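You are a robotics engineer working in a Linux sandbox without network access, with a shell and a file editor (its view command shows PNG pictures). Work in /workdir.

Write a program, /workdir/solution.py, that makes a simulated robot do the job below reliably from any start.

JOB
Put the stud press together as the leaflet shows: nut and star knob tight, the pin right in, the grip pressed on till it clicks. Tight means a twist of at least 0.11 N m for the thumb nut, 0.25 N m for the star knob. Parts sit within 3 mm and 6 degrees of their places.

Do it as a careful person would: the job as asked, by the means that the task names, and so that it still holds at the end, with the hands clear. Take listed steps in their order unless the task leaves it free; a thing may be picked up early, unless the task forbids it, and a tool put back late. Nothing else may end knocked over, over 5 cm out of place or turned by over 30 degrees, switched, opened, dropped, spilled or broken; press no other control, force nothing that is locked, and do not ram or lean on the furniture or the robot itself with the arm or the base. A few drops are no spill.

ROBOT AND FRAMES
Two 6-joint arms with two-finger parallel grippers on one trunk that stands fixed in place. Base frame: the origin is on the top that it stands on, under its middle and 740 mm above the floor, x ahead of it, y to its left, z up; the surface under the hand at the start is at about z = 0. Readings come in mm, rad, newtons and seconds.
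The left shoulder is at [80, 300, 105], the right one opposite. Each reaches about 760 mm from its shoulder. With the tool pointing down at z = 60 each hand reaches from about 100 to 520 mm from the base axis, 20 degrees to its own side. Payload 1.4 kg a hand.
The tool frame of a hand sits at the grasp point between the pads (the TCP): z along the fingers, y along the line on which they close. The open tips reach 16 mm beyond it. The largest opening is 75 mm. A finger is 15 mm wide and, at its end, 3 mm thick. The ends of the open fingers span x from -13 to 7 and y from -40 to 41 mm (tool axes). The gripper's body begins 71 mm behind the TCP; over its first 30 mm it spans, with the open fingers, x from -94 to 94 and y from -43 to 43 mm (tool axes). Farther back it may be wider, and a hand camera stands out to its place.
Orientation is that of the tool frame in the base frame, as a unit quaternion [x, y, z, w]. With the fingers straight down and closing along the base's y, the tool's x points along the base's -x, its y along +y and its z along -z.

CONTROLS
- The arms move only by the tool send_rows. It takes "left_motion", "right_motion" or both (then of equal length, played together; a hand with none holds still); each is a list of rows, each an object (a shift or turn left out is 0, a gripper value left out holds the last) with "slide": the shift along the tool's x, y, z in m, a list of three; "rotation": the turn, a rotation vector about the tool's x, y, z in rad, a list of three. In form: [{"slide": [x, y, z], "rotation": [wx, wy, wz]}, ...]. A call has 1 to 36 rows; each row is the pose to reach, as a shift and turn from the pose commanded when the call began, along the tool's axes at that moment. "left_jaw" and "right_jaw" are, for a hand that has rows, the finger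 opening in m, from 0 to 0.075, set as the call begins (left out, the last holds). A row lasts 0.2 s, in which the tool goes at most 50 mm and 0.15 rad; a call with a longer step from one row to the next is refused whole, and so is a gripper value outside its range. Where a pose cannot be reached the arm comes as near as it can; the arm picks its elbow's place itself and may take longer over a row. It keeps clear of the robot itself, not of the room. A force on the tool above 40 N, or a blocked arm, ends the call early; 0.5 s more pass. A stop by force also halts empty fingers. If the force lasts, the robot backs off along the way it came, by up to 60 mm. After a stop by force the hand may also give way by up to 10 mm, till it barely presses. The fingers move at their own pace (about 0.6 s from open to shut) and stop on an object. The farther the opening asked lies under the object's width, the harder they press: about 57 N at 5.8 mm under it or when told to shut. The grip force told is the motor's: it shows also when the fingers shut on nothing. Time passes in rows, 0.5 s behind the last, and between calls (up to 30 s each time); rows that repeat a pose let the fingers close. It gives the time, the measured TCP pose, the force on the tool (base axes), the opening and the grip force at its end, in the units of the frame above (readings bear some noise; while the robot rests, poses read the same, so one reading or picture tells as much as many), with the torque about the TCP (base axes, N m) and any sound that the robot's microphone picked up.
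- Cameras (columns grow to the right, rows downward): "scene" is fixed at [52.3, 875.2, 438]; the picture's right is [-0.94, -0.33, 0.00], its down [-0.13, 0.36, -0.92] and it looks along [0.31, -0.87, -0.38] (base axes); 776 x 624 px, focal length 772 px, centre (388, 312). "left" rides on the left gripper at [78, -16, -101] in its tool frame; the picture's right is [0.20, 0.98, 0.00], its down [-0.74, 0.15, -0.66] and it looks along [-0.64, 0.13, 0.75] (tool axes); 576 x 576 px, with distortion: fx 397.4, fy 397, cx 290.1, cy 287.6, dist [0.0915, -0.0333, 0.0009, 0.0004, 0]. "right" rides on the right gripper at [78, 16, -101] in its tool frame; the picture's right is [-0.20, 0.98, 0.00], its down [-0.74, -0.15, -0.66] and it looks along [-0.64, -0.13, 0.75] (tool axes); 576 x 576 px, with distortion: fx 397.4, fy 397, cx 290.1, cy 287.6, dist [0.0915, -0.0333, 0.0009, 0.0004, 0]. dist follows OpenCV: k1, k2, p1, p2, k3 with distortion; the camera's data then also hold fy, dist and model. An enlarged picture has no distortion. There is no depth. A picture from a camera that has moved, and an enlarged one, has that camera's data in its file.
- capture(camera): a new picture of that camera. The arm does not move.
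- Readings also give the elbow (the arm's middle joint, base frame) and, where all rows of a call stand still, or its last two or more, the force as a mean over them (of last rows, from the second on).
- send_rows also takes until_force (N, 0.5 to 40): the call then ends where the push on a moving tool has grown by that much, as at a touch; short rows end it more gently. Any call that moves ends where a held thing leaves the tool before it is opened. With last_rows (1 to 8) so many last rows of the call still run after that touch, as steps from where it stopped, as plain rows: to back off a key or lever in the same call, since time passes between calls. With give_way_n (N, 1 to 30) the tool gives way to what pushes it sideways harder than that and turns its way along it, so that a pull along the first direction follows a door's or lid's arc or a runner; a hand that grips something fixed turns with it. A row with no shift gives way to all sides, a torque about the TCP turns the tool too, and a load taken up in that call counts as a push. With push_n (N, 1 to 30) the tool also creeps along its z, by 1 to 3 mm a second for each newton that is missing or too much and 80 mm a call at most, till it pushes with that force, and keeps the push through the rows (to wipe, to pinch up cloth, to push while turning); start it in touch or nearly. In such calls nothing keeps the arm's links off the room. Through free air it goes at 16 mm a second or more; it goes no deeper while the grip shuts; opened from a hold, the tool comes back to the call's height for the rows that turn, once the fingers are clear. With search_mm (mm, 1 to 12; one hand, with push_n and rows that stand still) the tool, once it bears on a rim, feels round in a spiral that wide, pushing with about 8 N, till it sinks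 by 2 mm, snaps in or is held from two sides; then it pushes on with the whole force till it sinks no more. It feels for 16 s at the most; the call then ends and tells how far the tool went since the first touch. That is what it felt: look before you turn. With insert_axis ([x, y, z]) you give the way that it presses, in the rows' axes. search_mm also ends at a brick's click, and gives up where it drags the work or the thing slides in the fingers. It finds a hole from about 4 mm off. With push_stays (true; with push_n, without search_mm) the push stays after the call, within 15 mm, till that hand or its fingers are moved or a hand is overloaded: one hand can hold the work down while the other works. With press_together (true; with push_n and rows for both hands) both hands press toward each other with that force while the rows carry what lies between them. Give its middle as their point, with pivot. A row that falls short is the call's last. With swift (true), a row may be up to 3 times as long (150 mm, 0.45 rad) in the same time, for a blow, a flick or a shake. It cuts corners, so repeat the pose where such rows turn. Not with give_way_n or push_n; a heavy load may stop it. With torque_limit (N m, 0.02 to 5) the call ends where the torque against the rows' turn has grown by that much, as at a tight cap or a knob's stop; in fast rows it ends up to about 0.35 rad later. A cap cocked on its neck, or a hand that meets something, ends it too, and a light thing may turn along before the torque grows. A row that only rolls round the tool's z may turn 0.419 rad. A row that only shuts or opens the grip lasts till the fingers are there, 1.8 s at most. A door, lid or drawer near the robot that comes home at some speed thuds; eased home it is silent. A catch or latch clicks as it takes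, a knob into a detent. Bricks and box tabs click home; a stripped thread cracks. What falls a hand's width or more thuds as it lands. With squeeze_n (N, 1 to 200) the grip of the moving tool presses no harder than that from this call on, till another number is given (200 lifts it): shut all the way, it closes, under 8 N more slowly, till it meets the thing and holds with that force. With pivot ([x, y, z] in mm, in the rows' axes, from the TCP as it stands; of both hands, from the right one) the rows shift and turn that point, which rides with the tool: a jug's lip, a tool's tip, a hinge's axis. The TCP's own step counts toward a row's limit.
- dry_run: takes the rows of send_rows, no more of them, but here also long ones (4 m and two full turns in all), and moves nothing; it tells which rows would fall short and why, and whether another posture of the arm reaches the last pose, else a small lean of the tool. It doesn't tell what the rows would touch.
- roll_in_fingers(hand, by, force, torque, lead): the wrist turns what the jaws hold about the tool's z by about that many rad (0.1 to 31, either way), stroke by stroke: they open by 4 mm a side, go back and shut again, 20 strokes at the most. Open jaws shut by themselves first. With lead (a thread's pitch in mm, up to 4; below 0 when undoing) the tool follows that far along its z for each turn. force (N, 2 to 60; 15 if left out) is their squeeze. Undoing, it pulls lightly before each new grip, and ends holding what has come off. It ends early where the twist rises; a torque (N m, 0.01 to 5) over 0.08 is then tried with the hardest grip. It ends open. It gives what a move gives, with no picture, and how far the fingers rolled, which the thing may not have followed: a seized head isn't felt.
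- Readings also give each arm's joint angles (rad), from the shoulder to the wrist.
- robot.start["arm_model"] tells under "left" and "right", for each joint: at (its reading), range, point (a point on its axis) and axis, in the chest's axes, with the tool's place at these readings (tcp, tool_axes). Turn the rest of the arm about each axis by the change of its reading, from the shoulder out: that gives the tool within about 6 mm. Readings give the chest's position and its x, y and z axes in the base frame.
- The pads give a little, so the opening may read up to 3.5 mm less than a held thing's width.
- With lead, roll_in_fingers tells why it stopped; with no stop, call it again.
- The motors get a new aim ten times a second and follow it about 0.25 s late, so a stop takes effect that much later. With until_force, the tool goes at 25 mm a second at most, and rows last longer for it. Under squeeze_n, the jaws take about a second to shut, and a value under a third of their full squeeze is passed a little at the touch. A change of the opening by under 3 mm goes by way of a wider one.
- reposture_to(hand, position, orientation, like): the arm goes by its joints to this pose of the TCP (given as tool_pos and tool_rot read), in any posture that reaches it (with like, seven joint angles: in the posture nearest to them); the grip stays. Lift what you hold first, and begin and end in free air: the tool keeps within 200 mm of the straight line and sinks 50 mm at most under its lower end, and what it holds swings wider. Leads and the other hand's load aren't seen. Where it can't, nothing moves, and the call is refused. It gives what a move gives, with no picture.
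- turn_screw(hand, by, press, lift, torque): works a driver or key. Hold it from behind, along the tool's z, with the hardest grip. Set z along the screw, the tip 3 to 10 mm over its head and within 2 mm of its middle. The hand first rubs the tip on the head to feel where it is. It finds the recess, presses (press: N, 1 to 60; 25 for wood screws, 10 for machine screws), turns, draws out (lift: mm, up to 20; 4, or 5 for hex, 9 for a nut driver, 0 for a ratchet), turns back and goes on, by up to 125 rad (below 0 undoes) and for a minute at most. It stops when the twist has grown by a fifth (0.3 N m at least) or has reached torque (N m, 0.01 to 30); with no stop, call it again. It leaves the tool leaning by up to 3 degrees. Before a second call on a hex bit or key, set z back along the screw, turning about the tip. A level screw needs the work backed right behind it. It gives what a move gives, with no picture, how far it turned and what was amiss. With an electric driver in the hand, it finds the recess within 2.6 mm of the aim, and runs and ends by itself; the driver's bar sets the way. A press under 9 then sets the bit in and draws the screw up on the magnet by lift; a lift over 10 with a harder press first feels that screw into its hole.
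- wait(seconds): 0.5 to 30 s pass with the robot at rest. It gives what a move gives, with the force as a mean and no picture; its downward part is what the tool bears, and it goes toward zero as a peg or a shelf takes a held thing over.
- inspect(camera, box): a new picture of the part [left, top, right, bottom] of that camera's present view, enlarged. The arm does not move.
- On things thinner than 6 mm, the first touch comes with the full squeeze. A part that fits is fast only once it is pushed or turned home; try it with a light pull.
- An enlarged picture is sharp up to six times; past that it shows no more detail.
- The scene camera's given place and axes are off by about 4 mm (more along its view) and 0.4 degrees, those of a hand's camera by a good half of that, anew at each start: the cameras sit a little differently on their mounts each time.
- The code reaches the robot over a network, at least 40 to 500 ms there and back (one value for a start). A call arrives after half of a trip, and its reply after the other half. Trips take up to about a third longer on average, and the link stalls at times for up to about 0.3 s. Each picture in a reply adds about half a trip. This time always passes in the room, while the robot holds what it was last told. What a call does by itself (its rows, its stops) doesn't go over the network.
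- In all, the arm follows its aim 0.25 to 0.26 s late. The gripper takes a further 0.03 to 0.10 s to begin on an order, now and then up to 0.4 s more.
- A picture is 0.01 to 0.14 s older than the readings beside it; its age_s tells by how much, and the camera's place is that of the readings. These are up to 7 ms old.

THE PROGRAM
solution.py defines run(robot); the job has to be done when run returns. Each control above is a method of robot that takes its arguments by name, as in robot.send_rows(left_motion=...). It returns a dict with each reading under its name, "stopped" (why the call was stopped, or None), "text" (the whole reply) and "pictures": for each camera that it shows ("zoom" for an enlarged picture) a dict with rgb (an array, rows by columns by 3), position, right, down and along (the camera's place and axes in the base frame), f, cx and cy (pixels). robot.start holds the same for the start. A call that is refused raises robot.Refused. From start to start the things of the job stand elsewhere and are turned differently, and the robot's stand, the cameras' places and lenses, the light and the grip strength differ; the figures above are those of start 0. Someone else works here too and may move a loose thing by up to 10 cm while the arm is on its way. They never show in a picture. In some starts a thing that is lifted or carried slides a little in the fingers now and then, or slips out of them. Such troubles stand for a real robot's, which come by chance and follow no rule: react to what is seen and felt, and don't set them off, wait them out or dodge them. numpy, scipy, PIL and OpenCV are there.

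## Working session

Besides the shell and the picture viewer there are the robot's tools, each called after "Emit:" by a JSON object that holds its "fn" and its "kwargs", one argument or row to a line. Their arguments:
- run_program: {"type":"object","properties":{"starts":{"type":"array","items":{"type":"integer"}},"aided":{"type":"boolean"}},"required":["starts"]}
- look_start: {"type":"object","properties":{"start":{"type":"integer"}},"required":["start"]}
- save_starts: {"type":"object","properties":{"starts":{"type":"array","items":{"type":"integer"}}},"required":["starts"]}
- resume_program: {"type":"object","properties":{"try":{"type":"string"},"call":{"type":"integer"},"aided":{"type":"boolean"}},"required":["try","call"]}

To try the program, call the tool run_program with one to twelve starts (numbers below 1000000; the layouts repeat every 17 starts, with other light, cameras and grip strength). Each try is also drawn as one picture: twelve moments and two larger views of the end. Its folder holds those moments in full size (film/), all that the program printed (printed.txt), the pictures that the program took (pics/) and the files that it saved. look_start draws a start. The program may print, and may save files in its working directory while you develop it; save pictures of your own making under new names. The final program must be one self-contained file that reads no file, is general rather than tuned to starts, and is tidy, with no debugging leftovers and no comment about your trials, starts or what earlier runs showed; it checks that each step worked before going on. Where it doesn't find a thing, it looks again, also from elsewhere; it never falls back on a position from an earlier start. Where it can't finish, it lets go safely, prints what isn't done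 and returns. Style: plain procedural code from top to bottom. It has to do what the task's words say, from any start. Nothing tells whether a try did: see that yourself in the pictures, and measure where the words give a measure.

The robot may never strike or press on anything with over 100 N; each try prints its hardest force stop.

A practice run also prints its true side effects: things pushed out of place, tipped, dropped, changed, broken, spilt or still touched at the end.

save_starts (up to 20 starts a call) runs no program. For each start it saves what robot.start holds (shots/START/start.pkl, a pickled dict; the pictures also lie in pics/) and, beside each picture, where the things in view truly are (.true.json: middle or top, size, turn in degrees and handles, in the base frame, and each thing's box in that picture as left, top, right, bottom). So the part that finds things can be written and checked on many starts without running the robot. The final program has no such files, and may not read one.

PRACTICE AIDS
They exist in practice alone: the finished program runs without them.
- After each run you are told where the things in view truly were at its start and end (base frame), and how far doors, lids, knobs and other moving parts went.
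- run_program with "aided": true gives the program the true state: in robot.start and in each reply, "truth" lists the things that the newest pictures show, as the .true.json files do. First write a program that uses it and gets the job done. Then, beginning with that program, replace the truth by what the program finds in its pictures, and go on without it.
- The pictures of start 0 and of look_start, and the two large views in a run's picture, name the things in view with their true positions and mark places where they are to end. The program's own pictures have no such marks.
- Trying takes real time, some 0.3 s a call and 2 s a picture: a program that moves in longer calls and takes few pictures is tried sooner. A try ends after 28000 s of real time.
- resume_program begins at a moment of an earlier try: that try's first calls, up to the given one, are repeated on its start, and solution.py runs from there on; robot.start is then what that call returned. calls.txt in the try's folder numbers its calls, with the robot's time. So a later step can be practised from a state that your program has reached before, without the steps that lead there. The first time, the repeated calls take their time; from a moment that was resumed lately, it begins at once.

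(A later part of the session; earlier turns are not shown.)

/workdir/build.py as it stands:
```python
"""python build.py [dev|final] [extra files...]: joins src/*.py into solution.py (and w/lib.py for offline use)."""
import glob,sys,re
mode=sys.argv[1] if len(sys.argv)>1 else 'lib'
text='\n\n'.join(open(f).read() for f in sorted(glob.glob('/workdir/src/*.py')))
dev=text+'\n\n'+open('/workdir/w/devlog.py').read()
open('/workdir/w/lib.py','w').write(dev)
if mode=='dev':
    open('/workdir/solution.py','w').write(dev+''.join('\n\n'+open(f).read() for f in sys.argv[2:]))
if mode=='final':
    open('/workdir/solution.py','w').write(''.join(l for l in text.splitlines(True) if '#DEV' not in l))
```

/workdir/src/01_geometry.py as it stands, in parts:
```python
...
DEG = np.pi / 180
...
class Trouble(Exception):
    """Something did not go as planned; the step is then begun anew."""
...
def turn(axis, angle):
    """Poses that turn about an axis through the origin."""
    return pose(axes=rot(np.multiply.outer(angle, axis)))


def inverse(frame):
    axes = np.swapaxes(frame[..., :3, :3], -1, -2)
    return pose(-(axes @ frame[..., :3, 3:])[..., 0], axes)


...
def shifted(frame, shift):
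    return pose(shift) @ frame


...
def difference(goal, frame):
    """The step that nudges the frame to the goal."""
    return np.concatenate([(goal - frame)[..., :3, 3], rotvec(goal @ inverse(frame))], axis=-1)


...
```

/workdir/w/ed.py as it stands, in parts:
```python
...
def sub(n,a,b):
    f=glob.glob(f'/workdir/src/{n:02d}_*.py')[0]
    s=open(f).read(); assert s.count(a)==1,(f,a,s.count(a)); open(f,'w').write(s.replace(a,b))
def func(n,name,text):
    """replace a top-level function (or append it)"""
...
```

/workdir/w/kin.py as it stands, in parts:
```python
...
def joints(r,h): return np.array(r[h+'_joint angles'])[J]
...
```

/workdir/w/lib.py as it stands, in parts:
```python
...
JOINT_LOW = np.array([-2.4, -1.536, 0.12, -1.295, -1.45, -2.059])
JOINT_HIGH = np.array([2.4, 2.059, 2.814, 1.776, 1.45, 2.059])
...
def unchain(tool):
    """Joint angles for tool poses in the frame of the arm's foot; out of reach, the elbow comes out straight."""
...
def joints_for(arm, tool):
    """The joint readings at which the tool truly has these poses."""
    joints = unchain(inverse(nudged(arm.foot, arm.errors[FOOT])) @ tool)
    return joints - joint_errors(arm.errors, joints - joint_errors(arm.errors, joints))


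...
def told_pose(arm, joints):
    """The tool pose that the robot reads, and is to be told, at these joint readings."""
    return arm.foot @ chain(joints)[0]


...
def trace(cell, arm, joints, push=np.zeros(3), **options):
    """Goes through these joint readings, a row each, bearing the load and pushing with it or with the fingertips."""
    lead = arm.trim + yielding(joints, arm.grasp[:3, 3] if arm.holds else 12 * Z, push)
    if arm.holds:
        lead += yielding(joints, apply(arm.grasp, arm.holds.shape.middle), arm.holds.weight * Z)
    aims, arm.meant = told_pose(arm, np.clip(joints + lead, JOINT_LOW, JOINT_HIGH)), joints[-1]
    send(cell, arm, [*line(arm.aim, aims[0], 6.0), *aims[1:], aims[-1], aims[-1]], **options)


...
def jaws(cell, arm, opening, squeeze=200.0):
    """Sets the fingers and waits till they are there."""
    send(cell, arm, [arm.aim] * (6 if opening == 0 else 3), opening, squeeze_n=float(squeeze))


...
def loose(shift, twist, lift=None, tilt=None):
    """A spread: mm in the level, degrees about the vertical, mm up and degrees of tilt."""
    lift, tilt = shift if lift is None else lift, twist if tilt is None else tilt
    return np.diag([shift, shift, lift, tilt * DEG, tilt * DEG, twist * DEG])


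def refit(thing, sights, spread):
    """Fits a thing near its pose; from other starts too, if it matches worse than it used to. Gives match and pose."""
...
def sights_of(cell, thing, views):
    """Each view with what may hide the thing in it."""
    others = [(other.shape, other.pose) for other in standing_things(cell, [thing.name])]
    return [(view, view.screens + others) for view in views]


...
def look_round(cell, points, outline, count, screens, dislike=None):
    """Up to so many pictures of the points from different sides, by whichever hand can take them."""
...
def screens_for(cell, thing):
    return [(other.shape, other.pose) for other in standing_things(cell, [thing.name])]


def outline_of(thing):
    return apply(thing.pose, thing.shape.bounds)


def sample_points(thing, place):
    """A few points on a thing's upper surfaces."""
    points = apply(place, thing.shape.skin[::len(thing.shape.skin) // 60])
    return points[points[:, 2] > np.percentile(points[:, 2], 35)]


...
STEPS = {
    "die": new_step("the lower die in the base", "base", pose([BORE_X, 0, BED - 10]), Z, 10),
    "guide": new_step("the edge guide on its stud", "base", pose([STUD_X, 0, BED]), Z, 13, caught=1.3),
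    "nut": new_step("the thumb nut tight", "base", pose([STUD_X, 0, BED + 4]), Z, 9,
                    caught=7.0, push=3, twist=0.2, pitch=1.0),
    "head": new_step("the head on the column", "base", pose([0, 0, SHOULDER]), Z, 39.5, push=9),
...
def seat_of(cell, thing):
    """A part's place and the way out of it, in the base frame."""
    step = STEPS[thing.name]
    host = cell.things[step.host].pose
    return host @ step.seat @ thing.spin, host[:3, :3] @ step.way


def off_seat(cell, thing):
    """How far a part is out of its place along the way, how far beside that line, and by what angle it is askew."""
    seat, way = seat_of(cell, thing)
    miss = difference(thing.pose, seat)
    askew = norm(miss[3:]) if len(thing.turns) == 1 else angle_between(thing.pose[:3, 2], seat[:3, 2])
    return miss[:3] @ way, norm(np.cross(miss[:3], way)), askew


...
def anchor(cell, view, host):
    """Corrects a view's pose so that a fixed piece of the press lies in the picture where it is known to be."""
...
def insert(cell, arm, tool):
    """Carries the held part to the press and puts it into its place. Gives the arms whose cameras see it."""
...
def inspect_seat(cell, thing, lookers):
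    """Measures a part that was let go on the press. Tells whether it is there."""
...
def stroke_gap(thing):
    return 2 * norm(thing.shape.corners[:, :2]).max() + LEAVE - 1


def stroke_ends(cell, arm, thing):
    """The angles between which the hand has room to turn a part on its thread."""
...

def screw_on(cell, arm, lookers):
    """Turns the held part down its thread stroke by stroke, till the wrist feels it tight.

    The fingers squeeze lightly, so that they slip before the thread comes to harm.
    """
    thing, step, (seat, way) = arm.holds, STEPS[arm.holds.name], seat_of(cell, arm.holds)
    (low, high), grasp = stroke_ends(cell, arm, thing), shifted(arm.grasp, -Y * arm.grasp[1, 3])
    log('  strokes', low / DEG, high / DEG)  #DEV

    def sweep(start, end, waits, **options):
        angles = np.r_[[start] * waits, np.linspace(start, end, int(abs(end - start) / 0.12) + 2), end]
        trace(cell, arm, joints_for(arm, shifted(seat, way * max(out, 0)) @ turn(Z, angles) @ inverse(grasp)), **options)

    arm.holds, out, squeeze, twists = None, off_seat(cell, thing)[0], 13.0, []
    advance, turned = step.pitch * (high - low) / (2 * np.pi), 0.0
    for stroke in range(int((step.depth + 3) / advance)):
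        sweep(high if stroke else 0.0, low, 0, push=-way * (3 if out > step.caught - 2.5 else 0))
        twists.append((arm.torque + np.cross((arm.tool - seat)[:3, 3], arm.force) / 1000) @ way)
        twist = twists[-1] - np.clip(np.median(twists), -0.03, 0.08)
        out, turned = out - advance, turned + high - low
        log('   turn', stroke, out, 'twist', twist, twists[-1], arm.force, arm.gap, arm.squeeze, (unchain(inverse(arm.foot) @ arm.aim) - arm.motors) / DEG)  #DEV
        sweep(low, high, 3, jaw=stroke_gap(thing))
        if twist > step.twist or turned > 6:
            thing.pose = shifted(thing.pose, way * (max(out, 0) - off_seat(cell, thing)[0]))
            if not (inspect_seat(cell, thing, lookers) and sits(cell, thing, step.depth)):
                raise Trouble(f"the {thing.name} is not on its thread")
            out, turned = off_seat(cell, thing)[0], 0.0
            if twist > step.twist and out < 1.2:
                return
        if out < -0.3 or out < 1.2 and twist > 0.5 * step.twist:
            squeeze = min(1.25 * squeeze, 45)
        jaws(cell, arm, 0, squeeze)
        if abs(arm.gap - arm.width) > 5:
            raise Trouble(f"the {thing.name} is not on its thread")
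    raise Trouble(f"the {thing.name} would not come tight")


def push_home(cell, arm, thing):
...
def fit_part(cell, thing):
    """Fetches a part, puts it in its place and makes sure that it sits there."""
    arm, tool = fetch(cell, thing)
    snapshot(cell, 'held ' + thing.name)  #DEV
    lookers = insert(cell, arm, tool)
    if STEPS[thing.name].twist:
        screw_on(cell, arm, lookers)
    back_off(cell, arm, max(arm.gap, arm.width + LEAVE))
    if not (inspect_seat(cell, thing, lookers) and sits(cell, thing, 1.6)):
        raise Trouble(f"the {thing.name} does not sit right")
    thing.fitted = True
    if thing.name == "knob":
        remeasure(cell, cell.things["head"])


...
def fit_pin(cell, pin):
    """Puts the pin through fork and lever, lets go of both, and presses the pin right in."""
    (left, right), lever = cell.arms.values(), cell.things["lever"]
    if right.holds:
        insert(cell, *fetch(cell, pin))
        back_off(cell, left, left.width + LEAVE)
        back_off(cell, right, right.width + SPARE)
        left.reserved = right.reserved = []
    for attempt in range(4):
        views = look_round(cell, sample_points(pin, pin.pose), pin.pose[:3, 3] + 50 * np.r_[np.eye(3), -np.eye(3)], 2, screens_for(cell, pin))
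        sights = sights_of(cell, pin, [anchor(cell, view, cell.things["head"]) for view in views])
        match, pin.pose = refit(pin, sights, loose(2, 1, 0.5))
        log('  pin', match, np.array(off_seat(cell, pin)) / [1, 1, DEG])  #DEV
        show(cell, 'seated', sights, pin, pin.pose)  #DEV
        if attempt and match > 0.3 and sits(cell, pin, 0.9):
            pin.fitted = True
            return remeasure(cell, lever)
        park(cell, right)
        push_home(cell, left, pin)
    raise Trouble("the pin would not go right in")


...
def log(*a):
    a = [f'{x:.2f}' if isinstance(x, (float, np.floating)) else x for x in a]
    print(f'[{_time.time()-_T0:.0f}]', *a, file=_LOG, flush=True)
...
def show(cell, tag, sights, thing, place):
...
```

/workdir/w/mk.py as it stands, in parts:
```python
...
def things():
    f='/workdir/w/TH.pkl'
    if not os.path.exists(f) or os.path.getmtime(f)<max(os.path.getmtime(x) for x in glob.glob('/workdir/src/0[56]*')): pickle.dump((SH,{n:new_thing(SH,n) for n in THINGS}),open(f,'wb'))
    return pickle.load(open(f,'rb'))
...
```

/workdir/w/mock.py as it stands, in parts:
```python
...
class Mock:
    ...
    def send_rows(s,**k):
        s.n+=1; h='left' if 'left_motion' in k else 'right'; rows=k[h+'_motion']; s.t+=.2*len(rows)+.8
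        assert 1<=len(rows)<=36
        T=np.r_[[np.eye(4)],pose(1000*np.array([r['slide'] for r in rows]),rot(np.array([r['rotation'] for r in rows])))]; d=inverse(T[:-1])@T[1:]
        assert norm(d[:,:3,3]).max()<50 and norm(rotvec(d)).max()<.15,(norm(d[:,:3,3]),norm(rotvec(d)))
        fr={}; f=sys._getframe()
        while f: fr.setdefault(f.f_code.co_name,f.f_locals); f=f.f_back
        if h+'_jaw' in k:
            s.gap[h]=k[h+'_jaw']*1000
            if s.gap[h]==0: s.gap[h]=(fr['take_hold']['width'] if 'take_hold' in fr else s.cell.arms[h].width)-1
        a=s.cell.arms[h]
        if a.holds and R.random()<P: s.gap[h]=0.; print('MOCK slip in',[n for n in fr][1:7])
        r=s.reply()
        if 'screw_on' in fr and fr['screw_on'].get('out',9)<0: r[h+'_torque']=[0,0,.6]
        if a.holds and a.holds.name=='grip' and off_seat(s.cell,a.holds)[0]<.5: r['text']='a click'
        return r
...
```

```bash
cd /workdir && ls runs | tail -8; cat w/L; cat w/ed.py; grep -n "turn\|seated\|strokes" runs/011_start0/log.txt | cut -c1-190 | sed -n 30,110p
```

```text
009_start0
009_start13
009_start7
009_start8
010_start0
010_start7
011_start0
011_start7
#!/bin/bash
# L run from-pattern to-pattern : log excerpt
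sed -n "/$2/,/$3/p" /workdir/runs/$1*/log.txt | grep -v -e ' pic ' ${X:+-e "$X"} | tr -s ' ' | sed 's/\[ /[/g; s/ \]/]/g' | cut -c1-${W:-150}
import glob
def sub(n,a,b):
    f=glob.glob(f'/workdir/src/{n:02d}_*.py')[0]
    s=open(f).read(); assert s.count(a)==1,(f,a,s.count(a)); open(f,'w').write(s.replace(a,b))
def func(n,name,text):
    """replace a top-level function (or append it)"""
    import re
    f=glob.glob(f'/workdir/src/{n:02d}_*.py')[0]; s=open(f).read()
    m=re.search(r'^def '+name+r'\(.*?(?=\n\n\n\S|\Z)',s,re.S|re.M); text=text.strip('\n')
    if m is None: s=s.rstrip('\n')+'\n\n\n'+text
    elif text: s=s[:m.start()]+text+s[m.end():]
    else: s=s[:m.start()].rstrip('\n')+s[m.end():]
    open(f,'w').write(s.rstrip('\n')+'\n')
187:[699]    turn 23 2.22 twist -0.01 -0.00 [ 1.13 -1.4   1.6 ] 19.80 14.10 [-0.2  -0.18  0.18 -0.15 -0.32  0.24]
190:[703]   seated nut match 0.81 [2.38 0.82 1.05] [-0.63  0.53  2.38  0.74  0.75  9.16]
192:[710]    turn 24 2.21 twist 0.00 0.01 [ 0.42 -1.01  1.39] 19.80 14.60 [-0.2  -0.38  0.41 -0.36 -0.49  0.25]
193:[719]    turn 25 2.03 twist -0.00 0.01 [ 0.53 -0.51  0.38] 19.80 14.70 [-0.21 -0.26  0.21 -0.13 -0.43  0.24]
194:[727]    turn 26 1.85 twist -0.00 0.01 [ 1.18 -1.35  1.29] 19.80 15.30 [-0.1  -0.14  0.    0.03 -0.21  0.25]
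195:[733]    turn 27 1.67 twist 0.01 0.02 [ 0.31 -0.93  0.92] 19.80 15.30 [-0.16 -0.41  0.45 -0.29 -0.27  0.54]
196:[740]    turn 28 1.49 twist -0.01 -0.00 [ 0.56 -0.59  0.83] 19.80 14.50 [-0.22 -0.44  0.38 -0.34 -0.35  0.22]
197:[746]    turn 29 1.32 twist 0.02 0.03 [ 1.06 -1.39  0.97] 19.80 14.40 [-0.19 -0.27  0.17 -0.09 -0.43  0.26]
200:[750]   seated nut match 0.81 [1.2  0.87 1.02] [-0.68  0.55  1.2   0.75  0.7   8.71]
202:[754]    turn 30 1.02 twist -0.00 0.01 [ 1.03 -0.98  0.82] 19.80 14.60 [-0.14 -0.47  0.42 -0.34 -0.34  0.46]
203:[762]    turn 31 0.85 twist -0.02 -0.01 [ 0.42 -0.72  0.72] 19.80 14.60 [-0.11 -0.31  0.32 -0.26 -0.28  0.23]
204:[769]    turn 32 0.67 twist -0.03 -0.02 [ 0.15 -1.19  0.22] 19.80 13.50 [-0.27 -0.48  0.56 -0.52 -0.46  0.17]
205:[777]    turn 33 0.49 twist -0.06 -0.05 [ 0.45 -0.76  0.61] 19.80 14.40 [-0.12 -0.38  0.12 -0.07 -0.5   0.07]
206:[783]    turn 34 0.31 twist 0.01 0.02 [ 0.37 -0.9   0.88] 19.80 14.70 [-0.25 -0.6   0.63 -0.58 -0.42  0.19]
207:[791]    turn 35 0.13 twist 0.06 0.07 [ 1.01 -1.36  0.82] 19.80 14.70 [-0.31 -0.46  0.36 -0.22 -0.49  0.55]
210:[795]   seated nut match 0.82 [0.2  0.74 0.75] [-0.57  0.47  0.2   0.62  0.42  9.3 ]
212:[800]    turn 36 0.02 twist 0.01 0.02 [ 0.95 -1.1   0.85] 20.20 10.60 [-0.37 -0.6   0.48 -0.42 -0.06  0.32]
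213:[808]    turn 37 -0.16 twist 0.04 0.05 [ 1.18 -0.92  0.58] 19.90 14.00 [-0.42 -0.51  0.3  -0.27 -0.21  0.02]
214:[815]    turn 38 -0.33 twist -0.01 -0.00 [ 1.4 -1.1  0.7] 20.20 11.10 [-0.34 -0.69  0.6  -0.56 -0.01  0.45]
215:[822]    turn 39 -0.51 twist 0.02 0.03 [ 1.55 -1.59  0.99] 20.20 10.80 [-0.37 -0.58  0.34 -0.3  -0.06  0.06]
216:[828]    turn 40 -0.69 twist 0.01 0.02 [0.06 0.07 0.12] 19.90 16.90 [-0.32 -0.48  0.22 -0.18 -0.1   0.11]
217:[835]    turn 41 -0.87 twist 0.04 0.05 [ 0.93 -0.71  0.97] 19.90 22.00 [-0.3  -0.51  0.47 -0.34  0.03  0.91]
220:[839]   seated nut match 0.83 [0.16 0.66 0.7 ] [-0.56  0.36  0.16  0.43  0.56 10.8 ]
222:[844]    turn 42 -0.02 twist -0.00 0.01 [ 0.4  -0.24  0.65] 19.90 21.30 [-0.5  -0.38  0.21 -0.13 -0.39  0.36]
223:[850]    turn 43 -0.19 twist 0.05 0.06 [ 0.8  -0.64  0.54] 19.90 21.80 [-0.41 -0.34  0.19 -0.06 -0.17  0.45]
224:[858]    turn 44 -0.37 twist 0.17 0.18 [-0.85 -0.87  0.73] 19.60 23.00 [-0.23 -0.55  0.68 -0.4  -1.35  0.92]
225:[867]    turn 45 -0.55 twist 0.49 0.50 [-0.72 -3.98  2.03] 18.90 31.60 [-0.18 -0.47  0.63  0.15 -1.58  3.19]
228:[871]   seated nut match 0.80 [0.24 0.52 0.34] [-0.42  0.32  0.24  0.18  0.3  10.36]
232:[877]   seated nut match 0.75 [-0.28  0.63  0.76] [-0.61  0.14 -0.28  0.04  0.76  4.45]
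284:[992]   seated head match 0.74 [1.57 0.72 1.37] [-0.51  0.52  1.57  1.26  0.1   0.53]
314:[1057]   strokes -112.00 4.00
315:[1061]    turn 0 7.70 twist 0.00 0.04 [ 0.58 -0.27  2.93] 35.10 57.10 [-0.06  1.27  0.    0.92 -0.77  0.9 ]
316:[1070]    turn 1 7.29 twist -0.01 0.02 [-1.91  0.19  2.21] 36.10 15.10 [-0.    1.22 -0.25  0.4  -0.29  0.31]
317:[1078]    turn 2 6.89 twist 0.00 0.04 [ 0.13 -0.05  2.49] 37.10 10.90 [-0.03  1.05  0.05  0.5  -0.35  0.25]
320:[1084]   seated knob match 0.46 [7.99 0.53 3.3 ] [ 0.24 -0.47  7.99 -1.6  -2.89  9.  ]
322:[1090]    turn 3 7.59 twist 0.02 0.06 [-2.37  0.58  0.76] 37.30 9.80 [ 0.14  0.68  0.1   0.3  -0.09  0.21]
323:[1098]    turn 4 7.19 twist 0.05 0.09 [-1.54  0.45  1.61] 36.90 8.70 [ 0.1   1.21 -0.23  0.54 -0.18  0.56]
324:[1109]    turn 5 6.78 twist 0.00 0.05 [-1.61  0.18  1.85] 35.80 15.00 [ 0.09  1.3  -0.31  1.12 -0.25  0.19]
327:[1115]   seated knob match 0.47 [6.62 0.38 3.06] [ 0.19 -0.32  6.62 -1.19 -2.83 22.37]
329:[1122]    turn 6 6.22 twist -0.02 0.02 [-1.64  0.36  2.  ] 36.40 8.90 [ 0.1   1.21 -0.25  0.46 -0.28  0.43]
330:[1132]    turn 7 5.82 twist -0.00 0.04 [-0.96  0.76  0.13] 37.20 12.30 [ 0.03  0.42 -0.42  0.33  0.5   0.44]
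331:[1139]    turn 8 5.42 twist 0.01 0.05 [-1.61  0.66  0.05] 37.20 11.00 [ 0.16  0.54 -0.72  0.53  0.76  0.23]
334:[1144]   seated knob match 0.62 [5.1  0.94 0.33] [ 0.3   0.9   5.1  -0.03  0.35 46.95]
336:[1150]    turn 9 4.70 twist 0.02 0.06 [-2.12  0.76  0.28] 36.70 8.50 [-0.07  0.66 -0.73  0.16  0.29  0.17]
337:[1159]    turn 10 4.29 twist -0.05 -0.01 [-1.16  0.61  0.18] 35.80 14.90 [-0.01  0.69 -0.87  0.98  0.4   0.26]
338:[1167]    turn 11 3.89 twist -0.01 0.03 [-2.09  1.   -0.01] 36.70 11.30 [ 0.11  0.57 -0.77  0.27  0.81  0.21]
341:[1172]   seated knob match 0.62 [3.74 0.95 0.7 ] [ 0.41  0.86  3.74  0.07  0.75 59.42]
343:[1177]    turn 12 3.34 twist -0.01 0.03 [-1.96  0.67 -0.01] 37.30 13.20 [ 0.15  0.29 -0.26  0.06  0.64  0.16]
344:[1186]    turn 13 2.94 twist 0.00 0.04 [-2.13  0.4  -0.08] 36.90 8.60 [ 0.11  0.34 -0.48  0.38  0.66  0.16]
345:[1197]    turn 14 2.54 twist -0.00 0.03 [-2.99  1.48  0.22] 35.80 14.50 [ 0.2   0.58 -0.75  0.12  0.79  0.27]
348:[1202]   seated knob match 0.65 [2.71 1.04 0.57] [ 0.27  1.    2.7   0.28  0.56 69.44]
350:[1209]    turn 15 2.30 twist -0.04 -0.01 [-0.81  0.14 -0.07] 36.40 8.30 [-0.    0.48 -0.81  0.77  0.53  0.27]
351:[1218]    turn 16 1.90 twist -0.03 0.00 [-2.05  0.22  0.11] 36.90 11.90 [ 0.05  0.39 -0.71  0.25  0.62  0.28]
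352:[1227]    turn 17 1.50 twist -0.00 0.03 [-2.53  0.87  0.07] 37.30 10.70 [ 0.05  0.56 -0.75  0.45  0.48  0.18]
355:[1231]   seated knob match 0.69 [1.44 1.01 0.41] [ 0.2   0.99  1.44  0.15  0.45 84.63]
357:[1238]    turn 18 1.04 twist 0.13 0.16 [-0.61 -0.45  0.3 ] 37.10 14.20 [ 0.    0.15 -0.53  0.46 -0.09  1.6 ]
358:[1246]    turn 19 0.63 twist 0.15 0.18 [-2.52  1.11 -0.06] 37.10 13.20 [-0.03  0.42 -0.8   0.77  0.56  1.68]
359:[1255]    turn 20 0.23 twist 0.16 0.20 [-0.57 -1.03  0.08] 36.80 11.00 [ 0.04  0.22 -0.42  0.43 -0.4   1.33]
362:[1260]   seated knob match 0.63 [1.01 0.98 0.53] [  0.4    0.89   1.01   0.55   0.36 118.59]
364:[1267]    turn 21 0.61 twist 0.17 0.21 [-1.6   0.39 -0.02] 36.90 11.10 [-0.01  0.09 -0.34  0.31  0.28  1.18]
365:[1275]    turn 22 0.20 twist -0.05 -0.01 [-2.76 -3.27 -1.33] 30.30 13.70 [ 0.83  0.27 -0.54  0.32 -2.98  0.16]
366:[1282]    turn 23 -0.20 twist 0.13 0.17 [-0.16 -0.64  0.35] 36.50 10.60 [ 0.1   0.08 -0.27  0.43  0.1   1.57]
369:[1287]   seated knob match 0.63 [1.04 1.01 0.6 ] [  0.46   0.9    1.04   0.7    0.05 113.82]
371:[1293]    turn 24 0.64 twist 0.17 0.20 [-1.34 -0.26  0.1 ] 36.50 12.00 [-0.08 -0.01 -0.32  0.37  0.17  1.44]
372:[1301]    turn 25 0.23 twist 0.16 0.20 [-1.55  0.5   0.37] 36.50 9.10 [ 0.09  0.3  -0.56  0.69  0.22  1.45]
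373:[1309]    turn 26 -0.17 twist 0.10 0.14 [-1.21  0.12  0.11] 36.50 9.80 [ 0.04  0.23 -0.47  0.69  0.31  1.93]
376:[1313]   seated knob match 0.64 [1.08 0.74 0.58] [  0.17   0.72   1.08   0.67   0.   112.73]
378:[1320]    turn 27 0.68 twist 0.13 0.18 [-2.07 -0.08 -0.2 ] 36.50 9.60 [-0.01  0.56 -0.88  1.05  0.27  1.43]
379:[1327]    turn 28 0.28 twist 0.13 0.17 [-0.95  0.44  0.4 ] 36.50 9.10 [ 0.05  0.33 -0.55  0.78  0.5   1.81]
380:[1337]    turn 29 -0.13 twist 0.19 0.24 [-1.63  0.    0.52] 36.40 9.00 [-0.03  0.32 -0.53  0.67  0.15  1.34]
383:[1342]   seated knob match 0.65 [1.17 0.58 0.61] [  0.02   0.58   1.17   0.7    0.11 111.93]
385:[1349]    turn 30 0.76 twist 0.19 0.23 [0.13 1.28 0.56] 36.30 10.80 [-0.47  0.3  -0.39  0.55  1.88  1.65]
386:[1358]    turn 31 0.36 twist -0.02 0.03 [-2.07 -0.24  0.35] 36.00 11.10 [ 0.3   0.23 -0.56  0.75 -0.69  0.96]
387:[1369]    turn 32 -0.04 twist 0.15 0.20 [-1.11 -0.03 -0.25] 36.10 11.30 [-0.01  0.32 -0.4   0.68  0.59  1.75]
390:[1375]   seated knob match 0.65 [1.12 0.74 0.55] [ -0.09   0.73   1.12   0.61   0.21 110.62]
392:[1383]    turn 33 0.71 twist 0.14 0.19 [-1.98  1.3  -0.14] 36.10 11.20 [-0.02  0.16 -0.44  0.58  0.74  1.43]
```

View /workdir/start0/pics/000_scene.png

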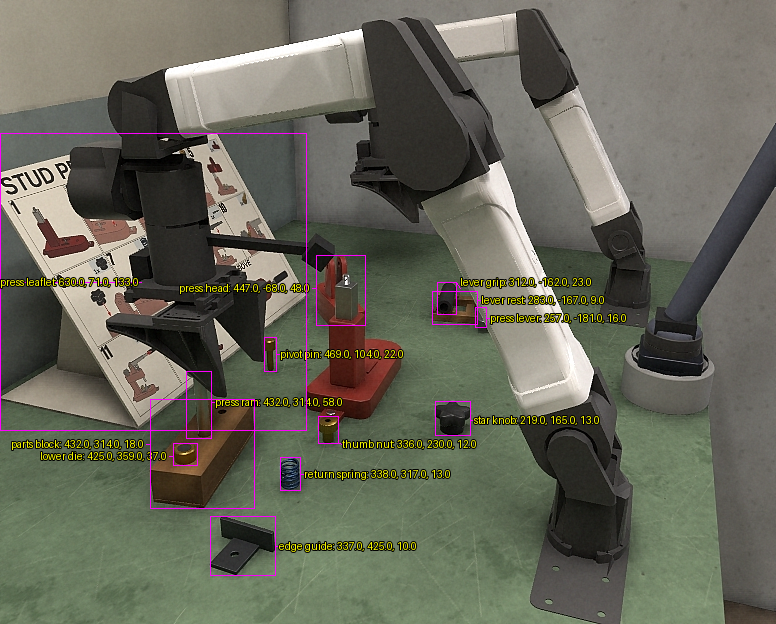

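```bash
cd /workdir && grep "line\|feed\|SNAP\|grasp" runs/011_start0/log.txt | tr -s ' ' | sed 's/\[ /[/g; s/ \]/]/g' | cut -c1-130 | head -110
```

```text
[210] SNAP before die call 88 t 257.00 cpu 55.51
[238] grasp die 1 match 0.90 [-1.63 -0.33 1.5 0.01 -0.04 0.] gap 18.30
[240] SNAP held die call 106 t 297.90 cpu 59.39
[257] grasp die 2 match 0.75 [1.25 -0.57 -1.95 0.03 -0.05 0.01] gap 18.30
[259] SNAP hover die call 114 t 319.20 cpu 62.26
[261] line [-0.99 -0.55 -0.71 0. 0.06 0.15]
[265] grasp die 2 match 0.82 [-1.57 0.39 1.72 -0.1 0.82 0.01] gap 18.30
[265] line [-1.22 1.19 2.08 -1.03 -0.04 0.24]
[268] line [2.59 -0.54 -1.37 0.72 0.04 0.2]
[273] grasp die 2 match 0.84 [0.9 1.03 -0.16 -0.05 0.07 0.01] gap 18.30
[274] line [-1.85 -0.96 -0.95 0.16 0.18 -0.09]
[276] line [0.74 -0.38 1.4 0.02 -0.3 -0.17]
[280] grasp die 2 match 0.83 [-0.83 -1.12 0.13 0.02 -0.15 0.01] gap 18.30
[280] line [-0.41 1.36 -1.19 0.28 0.29 0.09]
[283] line [1.47 0.14 -0.33 -0.15 -0.33 0.04]
[288] grasp die 2 match 0.82 [0.88 0.92 -0.03 0.04 0.33 0.01] gap 18.30
[288] line [-2.24 -1.12 -0.92 -0.49 0.07 0.11]
[291] feed 0.00 5.29 [0.05 0.66 5.29 -0.19 -0.2 0.55] [0. 0. -0.] [0.39 0.26 -0.14]
[293] feed 0 -0.42 [-0.22 0.5 -0.42 -0.35 -0.22 0.55] [0. 0. -0.] [0.86 -1.29 2.67]
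[300] SNAP before guide call 138 t 364.50 cpu 63.88
[331] grasp guide 1 match 0.87 [-1.54 -0.43 1.29 0.04 -0.49 -0.04] gap 3.00
[333] SNAP held guide call 158 t 410.10 cpu 67.39
[363] grasp guide 2 match 0.84 [0.76 -0.19 -1.63 1.11 0.33 -1.04] gap 3.00
[365] SNAP hover guide call 166 t 440.40 cpu 76.24
[368] line [-1.74 -1.63 -1.6 0.24 0.46 -0.21]
[373] grasp guide 2 match 0.82 [-0.16 -1.52 0.55 -0.58 -0.3 0.47] gap 3.00
[373] line [-0.04 1.72 -0.1 -0.71 0.13 0.37]
[376] line [0.79 -0.68 -0.41 0.34 -0.28 -0.02]
[381] grasp guide 2 match 0.80 [-0.42 0.25 -0.04 -0.06 0.36 -0.26] gap 3.00
[381] line [-0.69 -0.64 -0.76 0.26 -0.37 -0.46]
[384] line [-0.22 -0.09 0.67 -0.07 0.4 0.11]
[387] feed 0.00 8.41 [-0.34 -0. 8.41 -0.05 -0.28 -0.14] [0. 0. -0.] [0.43 -0.18 0.13]
[388] feed 0 0.11 [-0.53 0.17 0.11 0.07 -0.06 -0.18] [0. 0. -0.] [-1.58 1.11 -0.6]
[395] SNAP before nut call 183 t 472.60 cpu 77.22
[428] grasp nut 1 match 0.85 [-0.93 -0.3 2.36 0.02 0.54 0.] gap 19.80
[430] SNAP held nut call 202 t 519.80 cpu 80.09
[450] grasp nut 2 match 0.82 [0.32 -0.39 -1.71 0.03 -1.64 0.01] gap 19.80
[451] SNAP hover nut call 211 t 541.30 cpu 81.87
[455] line [0.64 -0.95 0.21 -0.04 -0.15 0.1]
[460] grasp nut 2 match 0.80 [-0.34 -0.63 0.76 0.11 2.22 0.03] gap 19.80
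[460] line [-0.18 -0.08 0.24 -2.14 -1.15 0.21]
[463] line [1.01 0.87 0.25 1.54 0.82 0.3]
[468] grasp nut 2 match 0.80 [0.59 0.11 0.01 0.03 0.25 0.03] gap 19.80
[468] line [-0.62 -1.31 -0.39 -0.22 -0.03 -0.35]
[471] line [-0.06 0.13 -0.32 0.15 0.06 -0.05]
[474] feed 0.00 8.02 [0.8 -0.29 8.02 -0.05 -0.12 0.05] [0. -0. 0.] [1.47 -0.87 4.39]
[476] feed 3.00 7.60 [0.5 -0.48 7.6 -0.21 -0.16 0.04] [0. -0. 0.] [-0.53 0.21 4.26]
[478] feed 0.00 7.97 [0.37 -0.87 7.97 -0.26 -0.26 -0.21] [0.01 -0.07 0.] [1.27 -0.54 4.07]
[479] feed 3.00 7.60 [0.31 -0.45 7.6 -0.11 -0.22 -0.12] [0.01 -0.07 0.] [0.05 -0.18 5.23]
[482] feed 0.00 5.73 [-0.89 -0.11 5.73 -0.15 -0.06 0.] [-0.21 0.21 -0.] [1.65 -0.68 1.93]
[483] feed 0 5.39 [-0.7 -0.14 5.39 -0.27 -0.26 0.02] [-0.21 0.21 -0.] [2.57 -1.87 5.86]
[485] feed 3 5.01 [-0.8 -0.19 5.01 -0.21 -0.16 0.11] [-0.21 0.21 -0.] [-0.04 0.69 3.19]
[878] SNAP before head call 386 t 1090.30 cpu 86.58
[911] grasp head 1 match 0.72 [0.92 -0.53 2.16 0.07 0.34 0.05] gap 25.00
[913] SNAP held head call 406 t 1143.90 cpu 88.69
[934] grasp head 2 match 0.69 [0.82 0.25 0.58 -0.15 0.16 0.26] gap 25.00
[935] SNAP hover head call 415 t 1163.60 cpu 89.91
[939] line [-1.67 1.1 0.05 0.19 0.15 0.25]
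[946] grasp head 2 match 0.61 [0.29 -0.15 -0.72 -0.05 1.51 -0.23] gap 25.00
[946] line [-0.04 -0.91 -0.65 -1.53 -0.12 -0.2]
[950] line [0.43 0.2 -0.1 1.24 0.08 0.32]
[957] grasp head 2 match 0.62 [0.4 0.08 1.75 -0.08 -1.28 0.06] gap 25.00
[957] line [-0.9 0.43 1.71 1.95 0.12 -0.36]
[963] line [0.6 -0.24 -2.21 -1.01 -0.15 -0.05]
[969] grasp head 2 match 0.65 [0.31 -0.52 -0.68 0. -0.13 -0.28] gap 25.00
[969] line [0.33 -0.04 -0.25 -0.17 0.01 0.11]
[972] feed 0.00 38.72 [-0.36 -0.38 38.72 -0.17 -0.54 -0.28] [0. -0. 0.] [1.86 0.21 -2.]
[974] feed 3.00 32.01 [-1.24 1.84 32.01 0.84 0.56 -0.1] [0. -0. 0.] [-0.56 -0.04 -5.3]
[976] feed 0.00 23.76 [-0.79 1.29 23.76 0.58 0.23 -0.03] [0. -0. 0.] [1.9 -0.65 -3.77]
[978] feed 0 15.73 [-0.65 1.78 15.73 0.77 0.4 0.11] [0. -0. 0.] [1.6 -0.34 -3.69]
[980] feed 0 8.51 [-0.71 1.51 8.51 0.7 0.39 0.32] [0. -0. 0.] [1.69 0.05 -3.78]
[982] feed 0 0.98 [-0.82 1.31 0.98 0.7 0.39 0.32] [0. -0. 0.] [0.51 0.24 -3.96]
[984] feed 0 0.84 [-0.79 1.31 0.84 0.7 0.24 0.38] [0. -0. 0.] [1.66 0.85 -1.28]
[986] feed 3 0.06 [-1.31 0.98 0.06 0.6 0.35 0.41] [0. -0. 0.] [-1.03 1.22 -1.13]
[993] SNAP before knob call 441 t 1213.80 cpu 92.63
[1021] grasp knob 1 match 0.68 [-1.22 -0.39 2.36 0.02 -0.51 -0.01] gap 35.10
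[1022] SNAP held knob call 459 t 1257.10 cpu 96.47
[1039] grasp knob 2 match 0.66 [1.96 -0.9 -2.26 0.32 1.42 0.38] gap 35.10
[1041] SNAP hover knob call 466 t 1275.70 cpu 98.28
[1044] line [-0.16 -0.67 0.53 0.1 -0.09 -0.1]
[1048] grasp knob 2 match 0.66 [0.03 -0.01 -0.02 0.16 0.09 0.26] gap 35.10
[1048] line [-0.22 -0.33 -1.03 -0.03 0.06 0.24]
[1051] line [0.28 0.08 0.72 -0.02 0.1 -0.29]
[1053] feed 0.00 8.65 [-0.75 0.18 8.65 0.04 -0.09 0.05] [-0. 0. -0.] [0.78 -0.7 3.13]
[1055] feed 0 8.40 [-0.35 0.61 8.4 -0.02 -0.56 -0.13] [-0. 0. -0.] [0.63 -1.16 4.9]
[1056] feed 3 8.10 [-0.67 0.47 8.1 0.01 -0.44 -0.33] [-0. 0. -0.] [-1.28 1.13 2.11]
[1392] SNAP before knob call 602 t 1788.60 cpu 105.70
```

```bash
cd /workdir && cat > /tmp/e1.py <<'EOF'
import sys; sys.path.insert(0,'/workdir/w')
from ed import *
sub(3,'''    aims, arm.meant = told_pose(arm, np.clip(joints + lead, JOINT_LOW, JOINT_HIGH)), joints[-1]
''','''    aims, arm.meant = told_pose(arm, np.clip(joints + lead, JOINT_LOW, JOINT_HIGH)), joints[-1]
    arm.joints = [arm.joints, *joints[abs(joints[:, 0] - joints[-1, 0]) > 0.45 * DEG]][-1]
''')
func(13,'screw_on','''
def screw_on(cell, arm, lookers):
    """Turns the held part down its thread stroke by stroke, till the wrist has twice felt it tight.

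    The fingers squeeze only so hard that they slip before the thread comes to harm.
    """
    thing, step, (seat, way) = arm.holds, STEPS[arm.holds.name], seat_of(cell, arm.holds)
    (low, high), grasp = stroke_ends(cell, arm, thing), shifted(arm.grasp, -Y * arm.grasp[1, 3])
    log('  strokes', low / DEG, high / DEG)  #DEV

    def sweep(start, end, waits, **options):
        angles = np.r_[[start] * waits, np.linspace(start, end, int(abs(end - start) / 0.13) + 2)]
        trace(cell, arm, joints_for(arm, shifted(seat, way * max(out, 0)) @ turn(Z, angles) @ inverse(grasp)), **options)

    arm.holds, out, squeeze, twists = None, off_seat(cell, thing)[0], 27.0, []
    advance, turned, tight = step.pitch * (high - low) / (2 * np.pi), 0.0, 0
    for stroke in range(int((step.depth + 6) / advance)):
        sweep(high if stroke else 0.0, low, 0, push=-way * (3 if out > step.caught - 2.5 else 0))
        twists.append((arm.torque + np.cross((arm.tool - seat)[:3, 3], arm.force) / 1000) @ way)
        tight += twists[-1] - np.clip(np.median(twists), -0.03, 0.08) > step.twist
        out, turned = out - advance, turned + high - low
        log('   turn', stroke, out, 'twist', twists[-1], arm.force, arm.gap, arm.squeeze, (unchain(inverse(arm.foot) @ arm.aim) - arm.motors) / DEG)  #DEV
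        sweep(low, high, 3, jaw=stroke_gap(thing))
        if tight == 2 or turned > (6 if out < 3 else 12):
            thing.pose = shifted(thing.pose, way * (max(out, 0) - off_seat(cell, thing)[0]))
            if not (inspect_seat(cell, thing, lookers) and sits(cell, thing, step.depth)):
                raise Trouble(f"the {thing.name} is not on its thread")
            if tight == 2 and sits(cell, thing):
                return
            if off_seat(cell, thing)[0] > out + 0.6 * step.pitch and sits(cell, thing):
                squeeze *= 1.3
            out, turned, tight = off_seat(cell, thing)[0], 0.0, tight * sits(cell, thing)
        jaws(cell, arm, 0, min(squeeze, 200))
        if not -8 < arm.gap - arm.width < 5:
            raise Trouble(f"the {thing.name} is not on its thread")
    raise Trouble(f"the {thing.name} would not come tight")
''')
func(13,'sits','''
def sits(cell, thing, within=None):
    """Whether a part is in line with its place and right in it, or no farther out than this."""
    out, beside, askew = off_seat(cell, thing)
    return -2.5 < out < (within or min(STEPS[thing.name].caught + 0.3, 2.4)) and beside < 2.4 and askew < 5.5 * DEG
''')
sub(13,'sits(cell, thing, 1.6)','sits(cell, thing)')
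sub(13,'''        remeasure(cell, cell.things["head"])''','''        remeasure(cell, cell.things["head"], loose(1, 2, 0.2, 0.1))''')
sub(13,'return remeasure(cell, lever)','return remeasure(cell, lever, loose(0.5, 2))')
func(13,'remeasure','''
def remeasure(cell, thing, spread):
    """Measures a fitted part from several sides, as others are to go onto it."""
    thing.pose = seat_of(cell, thing)[0]
    views = look_round(cell, sample_points(thing, thing.pose), outline_of(thing), 3, screens_for(cell, thing))
    views = [anchor(cell, view, cell.things[STEPS[thing.name].host]) for view in views]
    match, place = refit(thing, sights_of(cell, thing, views), spread)
    log('  again', thing.name, match, difference(place, seat_of(cell, thing)[0]) / [1, 1, 1, DEG, DEG, DEG])  #DEV
    show(cell, 'seated', sights_of(cell, thing, views), thing, place)  #DEV
    if match > 0.3:
        thing.pose = place
''')
EOF
python3 /tmp/e1.py && python3 build.py dev w/plan.py && cat w/mock.py && cd w && time python3 mock.py 0 2>&1 | tail -5
```

```text
"""python mock.py layout [slip probability] [seed]: the control flow with a perfect robot and no real vision"""
import os; os.environ['OPENBLAS_NUM_THREADS']='1'
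from mk import *
import lib, inspect as I
R=np.random.default_rng(int(sys.argv[3]) if len(sys.argv)>3 else 0); P=float(sys.argv[2]) if len(sys.argv)>2 else 0
class Mock:
    Refused=RuntimeError
    def __init__(s,cell,start): s.cell=cell; s.start=start; s.gap={h:4. for h in HANDS}; s.n=0; s.t=0; s.pics=0
    def reply(s):
        r={'stopped':None,'text':'','t':s.t,'pictures':{}}
        for h,a in s.cell.arms.items():
            T=told_pose(a,a.meant); r.update({h+'_tool_pos':T[:3,3],h+'_tool_rot':Rotation.from_matrix(T[:3,:3]).as_quat(),h+'_ft_force':[0,0,0],h+'_torque':[0,0,0],h+'_finger_gap':s.gap[h],h+'_grip_force':0})
        return r
    def wait(s,seconds): return s.reply()
    def send_rows(s,**k):
        s.n+=1; h='left' if 'left_motion' in k else 'right'; rows=k[h+'_motion']; s.t+=.2*len(rows)+.8
        assert 1<=len(rows)<=36
        T=np.r_[[np.eye(4)],pose(1000*np.array([r['slide'] for r in rows]),rot(np.array([r['rotation'] for r in rows])))]; d=inverse(T[:-1])@T[1:]
        assert norm(d[:,:3,3]).max()<50 and norm(rotvec(d)).max()<.15,(norm(d[:,:3,3]),norm(rotvec(d)))
        fr={}; f=sys._getframe()
        while f: fr.setdefault(f.f_code.co_name,f.f_locals); f=f.f_back
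        if h+'_jaw' in k:
            s.gap[h]=k[h+'_jaw']*1000
            if s.gap[h]==0: s.gap[h]=(fr['take_hold']['width'] if 'take_hold' in fr else s.cell.arms[h].width)-1
        a=s.cell.arms[h]
        if a.holds and R.random()<P: s.gap[h]=0.; print('MOCK slip in',[n for n in fr][1:7])
        r=s.reply()
        if 'screw_on' in fr and fr['screw_on'].get('out',9)<0: r[h+'_torque']=[0,0,.6]
        if a.holds and a.holds.name=='grip' and off_seat(s.cell,a.holds)[0]<.5: r['text']='a click'
        return r
    def pic(s,h):
        s.pics+=1; s.t+=.5; a=s.cell.arms[h]; C=told_pose(a,a.meant)@a.mount
        return dict(s.start['pictures'][h],position=C[:3,3],right=C[:3,0],down=C[:3,1],along=C[:3,2])
    def capture(s,camera): return {'pictures':{camera:s.pic(camera)}}
    def inspect(s,camera,box): assert min(box)>=0 and max(box)<=576; return {'pictures':{'zoom':s.pic(camera)}}
def fake_search(cell,views,*a):
    for t in cell.things.values():
        if t.pose is None: t.pose=np.eye(4); t.pose=free_places(cell,t,30)[0]; t.checked=False
for s in map(int,sys.argv[1].split(',')):
    cell=getcell(s); cell.things['base'].fitted=cell.things['base'].checked=True
    t=cell.things['spring']
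    if t.pose[2,2]<0: t.pose=t.pose@pose([0,0,26])@turn(X,np.pi)
    cell.robot=m=Mock(cell,pickle.load(open(f'/workdir/shots/{s}/start.pkl','rb')))
    def quiet(*a):
        if a[0].strip() in os.environ.get('SHOW','TROUBLE').split(','): log(*a)
    lib.__dict__.update(PLAN=list(STEPS),resumed=lambda r:cell,snapshot=lambda *a:None,log=quiet,search=fake_search,
        fit_shape=lambda shape,place,*a:place if len(a)<4 else a[3],edge_match=lambda *a:(.8,100))
    take_readings(cell,m.reply()); t0=time.time(); lib.run(m)
    print('LAYOUT',s,'unfitted',[n for n in STEPS if not cell.things[n].fitted],'calls',m.n,'pics',m.pics,'t',int(m.t),'cpu',int(time.time()-t0),flush=True)
LAYOUT 0 unfitted [] calls 329 pics 135 t 1033 cpu 88
real	1m29.343s
user	1m28.723s
sys	0m0.438s
```

Emit:
{"fn": "resume_program", "kwargs": {
  "try": "011_start0",
  "call": 466
}}

```text
start 0: the program ran to its end; ended at 2018 s after 252 calls; force stops 0; side effects: none; picture: runs/012_start0/film.png
truly, at the start (base frame, mm): lower die middle [425.0, 359.0, 37.0], turned -81.0 degrees; edge guide middle [337.0, 425.0, 10.0], turned -94.0 degrees; press head middle [447.0, -68.0, 48.0], turned -49.0 degrees; return spring middle [338.0, 317.0, 13.0], turned -55.0 degrees; press ram middle [432.0, 314.0, 58.0], turned -81.0 degrees; press lever middle [257.0, -181.0, 16.0], turned 9.0 degrees; pivot pin middle [469.0, 104.0, 22.0], turned -27.0 degrees; thumb nut middle [336.0, 230.0, 12.0], turned 84.0 degrees; star knob middle [219.0, 165.0, 13.0], turned 68.0 degrees; lever grip middle [312.0, -162.0, 23.0], turned 9.0 degrees; parts block middle [432.0, 314.0, 18.0], turned -81.0 degrees; lever rest middle [283.0, -167.0, 9.0], turned -81.0 degrees; press leaflet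 middle [630.0, 71.0, 133.0], turned -91.0 degrees
truly, at the end (base frame, mm): lower die middle [350.0, 52.0, 25.0], turned 155.0 degrees; edge guide middle [350.0, 94.0, 34.0], turned -92.0 degrees; press head middle [350.0, 98.0, 153.0], turned -90.0 degrees; return spring middle [338.0, 317.0, 13.0], turned -55.0 degrees; press ram middle [432.0, 314.0, 58.0], turned -81.0 degrees; press lever middle [257.0, -181.0, 16.0], turned 9.0 degrees; pivot pin middle [469.0, 104.0, 22.0], turned -27.0 degrees; thumb nut middle [350.0, 97.0, 40.0], turned -56.0 degrees; star knob middle [349.0, 142.0, 157.0], turned 124.0 degrees; lever grip middle [312.0, -162.0, 23.0], turned 9.0 degrees; lever rest middle [283.0, -167.0, 9.0], turned -81.0 degrees; parts block middle [432.0, 314.0, 18.0], turned -81.0 degrees
the left arm met something: stopped in row 17 (left hand): the held thing left the tool; the commanded pose is now the measured one
the knob is nowhere to be seen
```

```bash
cd /workdir; X='settle\|anchor' W=150 w/L 012_start0 'RESUMED' 'xxxx' | head -90
```

```text
[768] RESUMED ['/workdir/runs/011_start0/snap_466.pkl', '1275.7', '1326.0'] 1275.70
[769] SNAP before knob call 467 t 1277.10 cpu 0.95
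[770] plan knob 1.18 None left 0
[772] SNAP held knob call 468 t 1279.80 cpu 2.23
[787] grasp knob 2 match 0.68 [-0.23 0.01 0.14 0.31 -0.17 0.04] gap 35.10
[788] SNAP hover knob call 475 t 1300.80 cpu 4.12
[790] line [-0.52 -0.69 0.7 0.18 -0.02 -0.19]
[795] grasp knob 2 match 0.61 [0.27 -0.17 0.08 0.28 0.68 0.52] gap 35.10
[795] line [0.62 -0.2 -0.89 0.02 -0.9 0.58]
[799] line [0.15 -0.12 1.26 -0.1 0.67 -0.56]
[804] grasp knob 2 match 0.65 [-0.33 0.05 0.2 0.28 -0.55 0.12] gap 35.10
[804] line [0.04 -0.44 -0.46 0.24 0.69 0.08]
[807] feed 0.00 11.16 [0.4 -0.76 11.16 -0.3 -0.35 -0.19] [0. -0. 0.] [0.45 -0.45 3.17]
[809] feed 3.00 10.49 [0.01 -0.74 10.5 -0.07 -0.11 -0.12] [0. -0. 0.] [-0.89 0.13 2.71]
[812] feed 0.00 8.77 [-0.28 0.73 8.77 0.05 0.36 0.28] [0.45 0.15 -0.] [1.3 -1.46 3.43]
[813] feed 0 8.51 [-0.19 0.61 8.51 0. -0.11 0.02] [0.45 0.15 -0.] [0. 0.02 5.46]
[815] feed 3 7.83 [-0.21 0.47 7.83 0.06 -0.01 0.27] [0.45 0.15 -0.] [-2.16 1.48 1.2]
[815] strokes -112.00 4.00
[818] turn 0 7.43 twist 0.06 [-1.85 0.23 1.84] 35.10 56.50 [-0.05 1.26 -0.05 0.85 -0.68 0.28]
[826] turn 1 7.03 twist -0.01 [-1.44 0.29 2.33] 36.10 27.70 [0.11 1.51 -0.53 0.74 -0.3 0.1]
[835] turn 2 6.62 twist -0.01 [-0.62 0.44 2.53] 36.90 27.70 [0.2 1.29 -0.18 0.74 -0.21 0.23]
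[844] turn 3 6.22 twist 0.08 [-1.91 0.54 1.51] 36.70 27.70 [0.08 1.21 -0.08 0.6 -0.21 -0.09]
[853] turn 4 5.82 twist 0.06 [-3.7 1.76 -0.02] 35.80 26.90 [0.08 0.66 -0.88 0.13 0.63 -0.11]
[859] turn 5 5.41 twist 0.02 [-2.68 0.66 -0.01] 36.00 26.80 [0.06 0.53 -0.77 0.64 0.69 -0.09]
[866] seated knob match 0.37 [6.22 1.01 1.15] [-0.49 0.88 6.22 -0.75 -0.87 5.7]
[873] turn 6 5.81 twist -0.02 [-4.13 1.29 0.15] 36.80 27.90 [0.17 0.28 -0.51 -0.1 1. -0.51]
[882] turn 7 5.41 twist 0.03 [-2.8 0.81 -0.07] 36.80 27.90 [0.06 0.46 -0.63 0.08 0.61 -0.05]
[891] turn 8 5.01 twist 0.06 [-2.85 0.4 -0.29] 35.80 26.30 [0.06 0.39 -0.54 0.46 0.58 -0.21]
[900] turn 9 4.61 twist 0.01 [-2.44 0.81 0.23] 35.90 26.70 [0.26 0.59 -0.67 0.08 0.95 0.26]
[907] turn 10 4.20 twist -0.02 [-3.17 0.46 0.18] 36.90 27.80 [0.12 0.6 -0.63 0.39 0.61 -0.04]
[913] turn 11 3.80 twist 0.04 [-2.62 0.37 -0.19] 36.80 28.00 [0.12 0.58 -0.59 0.26 0.92 -0.24]
[918] seated knob match 0.62 [3.98 0.97 0.45] [0.24 0.94 3.98 -0.05 0.44 -23.74]
[924] turn 12 3.57 twist 0.00 [-1.67 1.02 0.15] 35.90 27.20 [0.1 0.66 -0.81 0.16 0.88 0.11]
[932] turn 13 3.17 twist 0.00 [-2.67 0.39 -0.05] 35.80 26.20 [0.23 0.57 -0.83 0.84 0.97 0.23]
[942] turn 14 2.77 twist -0.02 [-4.27 1.08 -0.52] 36.50 27.10 [0.36 0.35 -0.59 0.04 1.03 -0.19]
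[953] seated knob match 0.63 [2.69 0.69 0.37] [0.11 0.68 2.69 -0.26 0.26 -13.33]
[959] turn 15 2.28 twist 0.07 [-4.17 1.43 -0.13] 36.90 27.50 [0.19 0.86 -1.15 0.63 0.86 -0.31]
[968] turn 16 1.88 twist 0.02 [-1.39 0.06 -0.19] 36.10 27.10 [0.15 0.71 -1.09 1.06 0.9 0.34]
[977] turn 17 1.48 twist -0.03 [-2.72 1.58 0.52] 35.50 27.40 [0.25 0.44 -0.49 -0.24 0.93 -0.15]
[981] seated knob match 0.64 [1.55 0.84 0.4] [0.07 0.84 1.55 -0.37 0.15 -5.31]
[987] turn 18 1.15 twist 0.41 [-2.83 0.83 0.15] 36.00 24.50 [-0.28 0.35 -0.36 0.65 0.85 3.06]
[994] STOP left stopped in row 17 (left hand): the held thing left the tool; the commanded pose is now the measured one [-2.3 -1.5 -2.4] est position:
chest axes: [[1.0, 0.0, 0.0], [0.0, 1.0, 0.0], [0.0, 0.0, 1.0]]
stopped in row 17 (left hand): the held thing left the tool; the commanded pose is now the measured one
[994] TROUBLE the left arm met something: stopped in row 17 (left hand): the held thing left the tool; the commanded pose is now the measured one
[1000] SNAP before knob call 558 t 1596.00 cpu 9.04
[1011] close knob 2 match 0.32 [-0.15 -0.1 -0.03 -0. 0. -1.35] [335.72 135.1 145.2]
[1140] hunt knob (0.45, 231, -120, 16, 0.3) (0.34, 239, -166, 9, -1.0) (0.24, 299, -169, 9, -1.0)
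[1151] hunt knob (0.45, 229, -121, 15, 0.3) (0.35, 239, -166, 9, -1.0) (0.22, 292, -157, 9, -1.0)
[1298] hunt knob (0.46, 228, -125, 13, 0.2) (0.33, 239, -167, 10, -1.0) (0.22, 300, -174, 10, -1.0)
[1304] hunt knob (0.46, 228, -125, 13, 0.2) (0.33, 240, -168, 9, -1.0) (0.2, 2, 478, 14, 1.0)
[1306] TROUBLE the knob is nowhere to be seen
```

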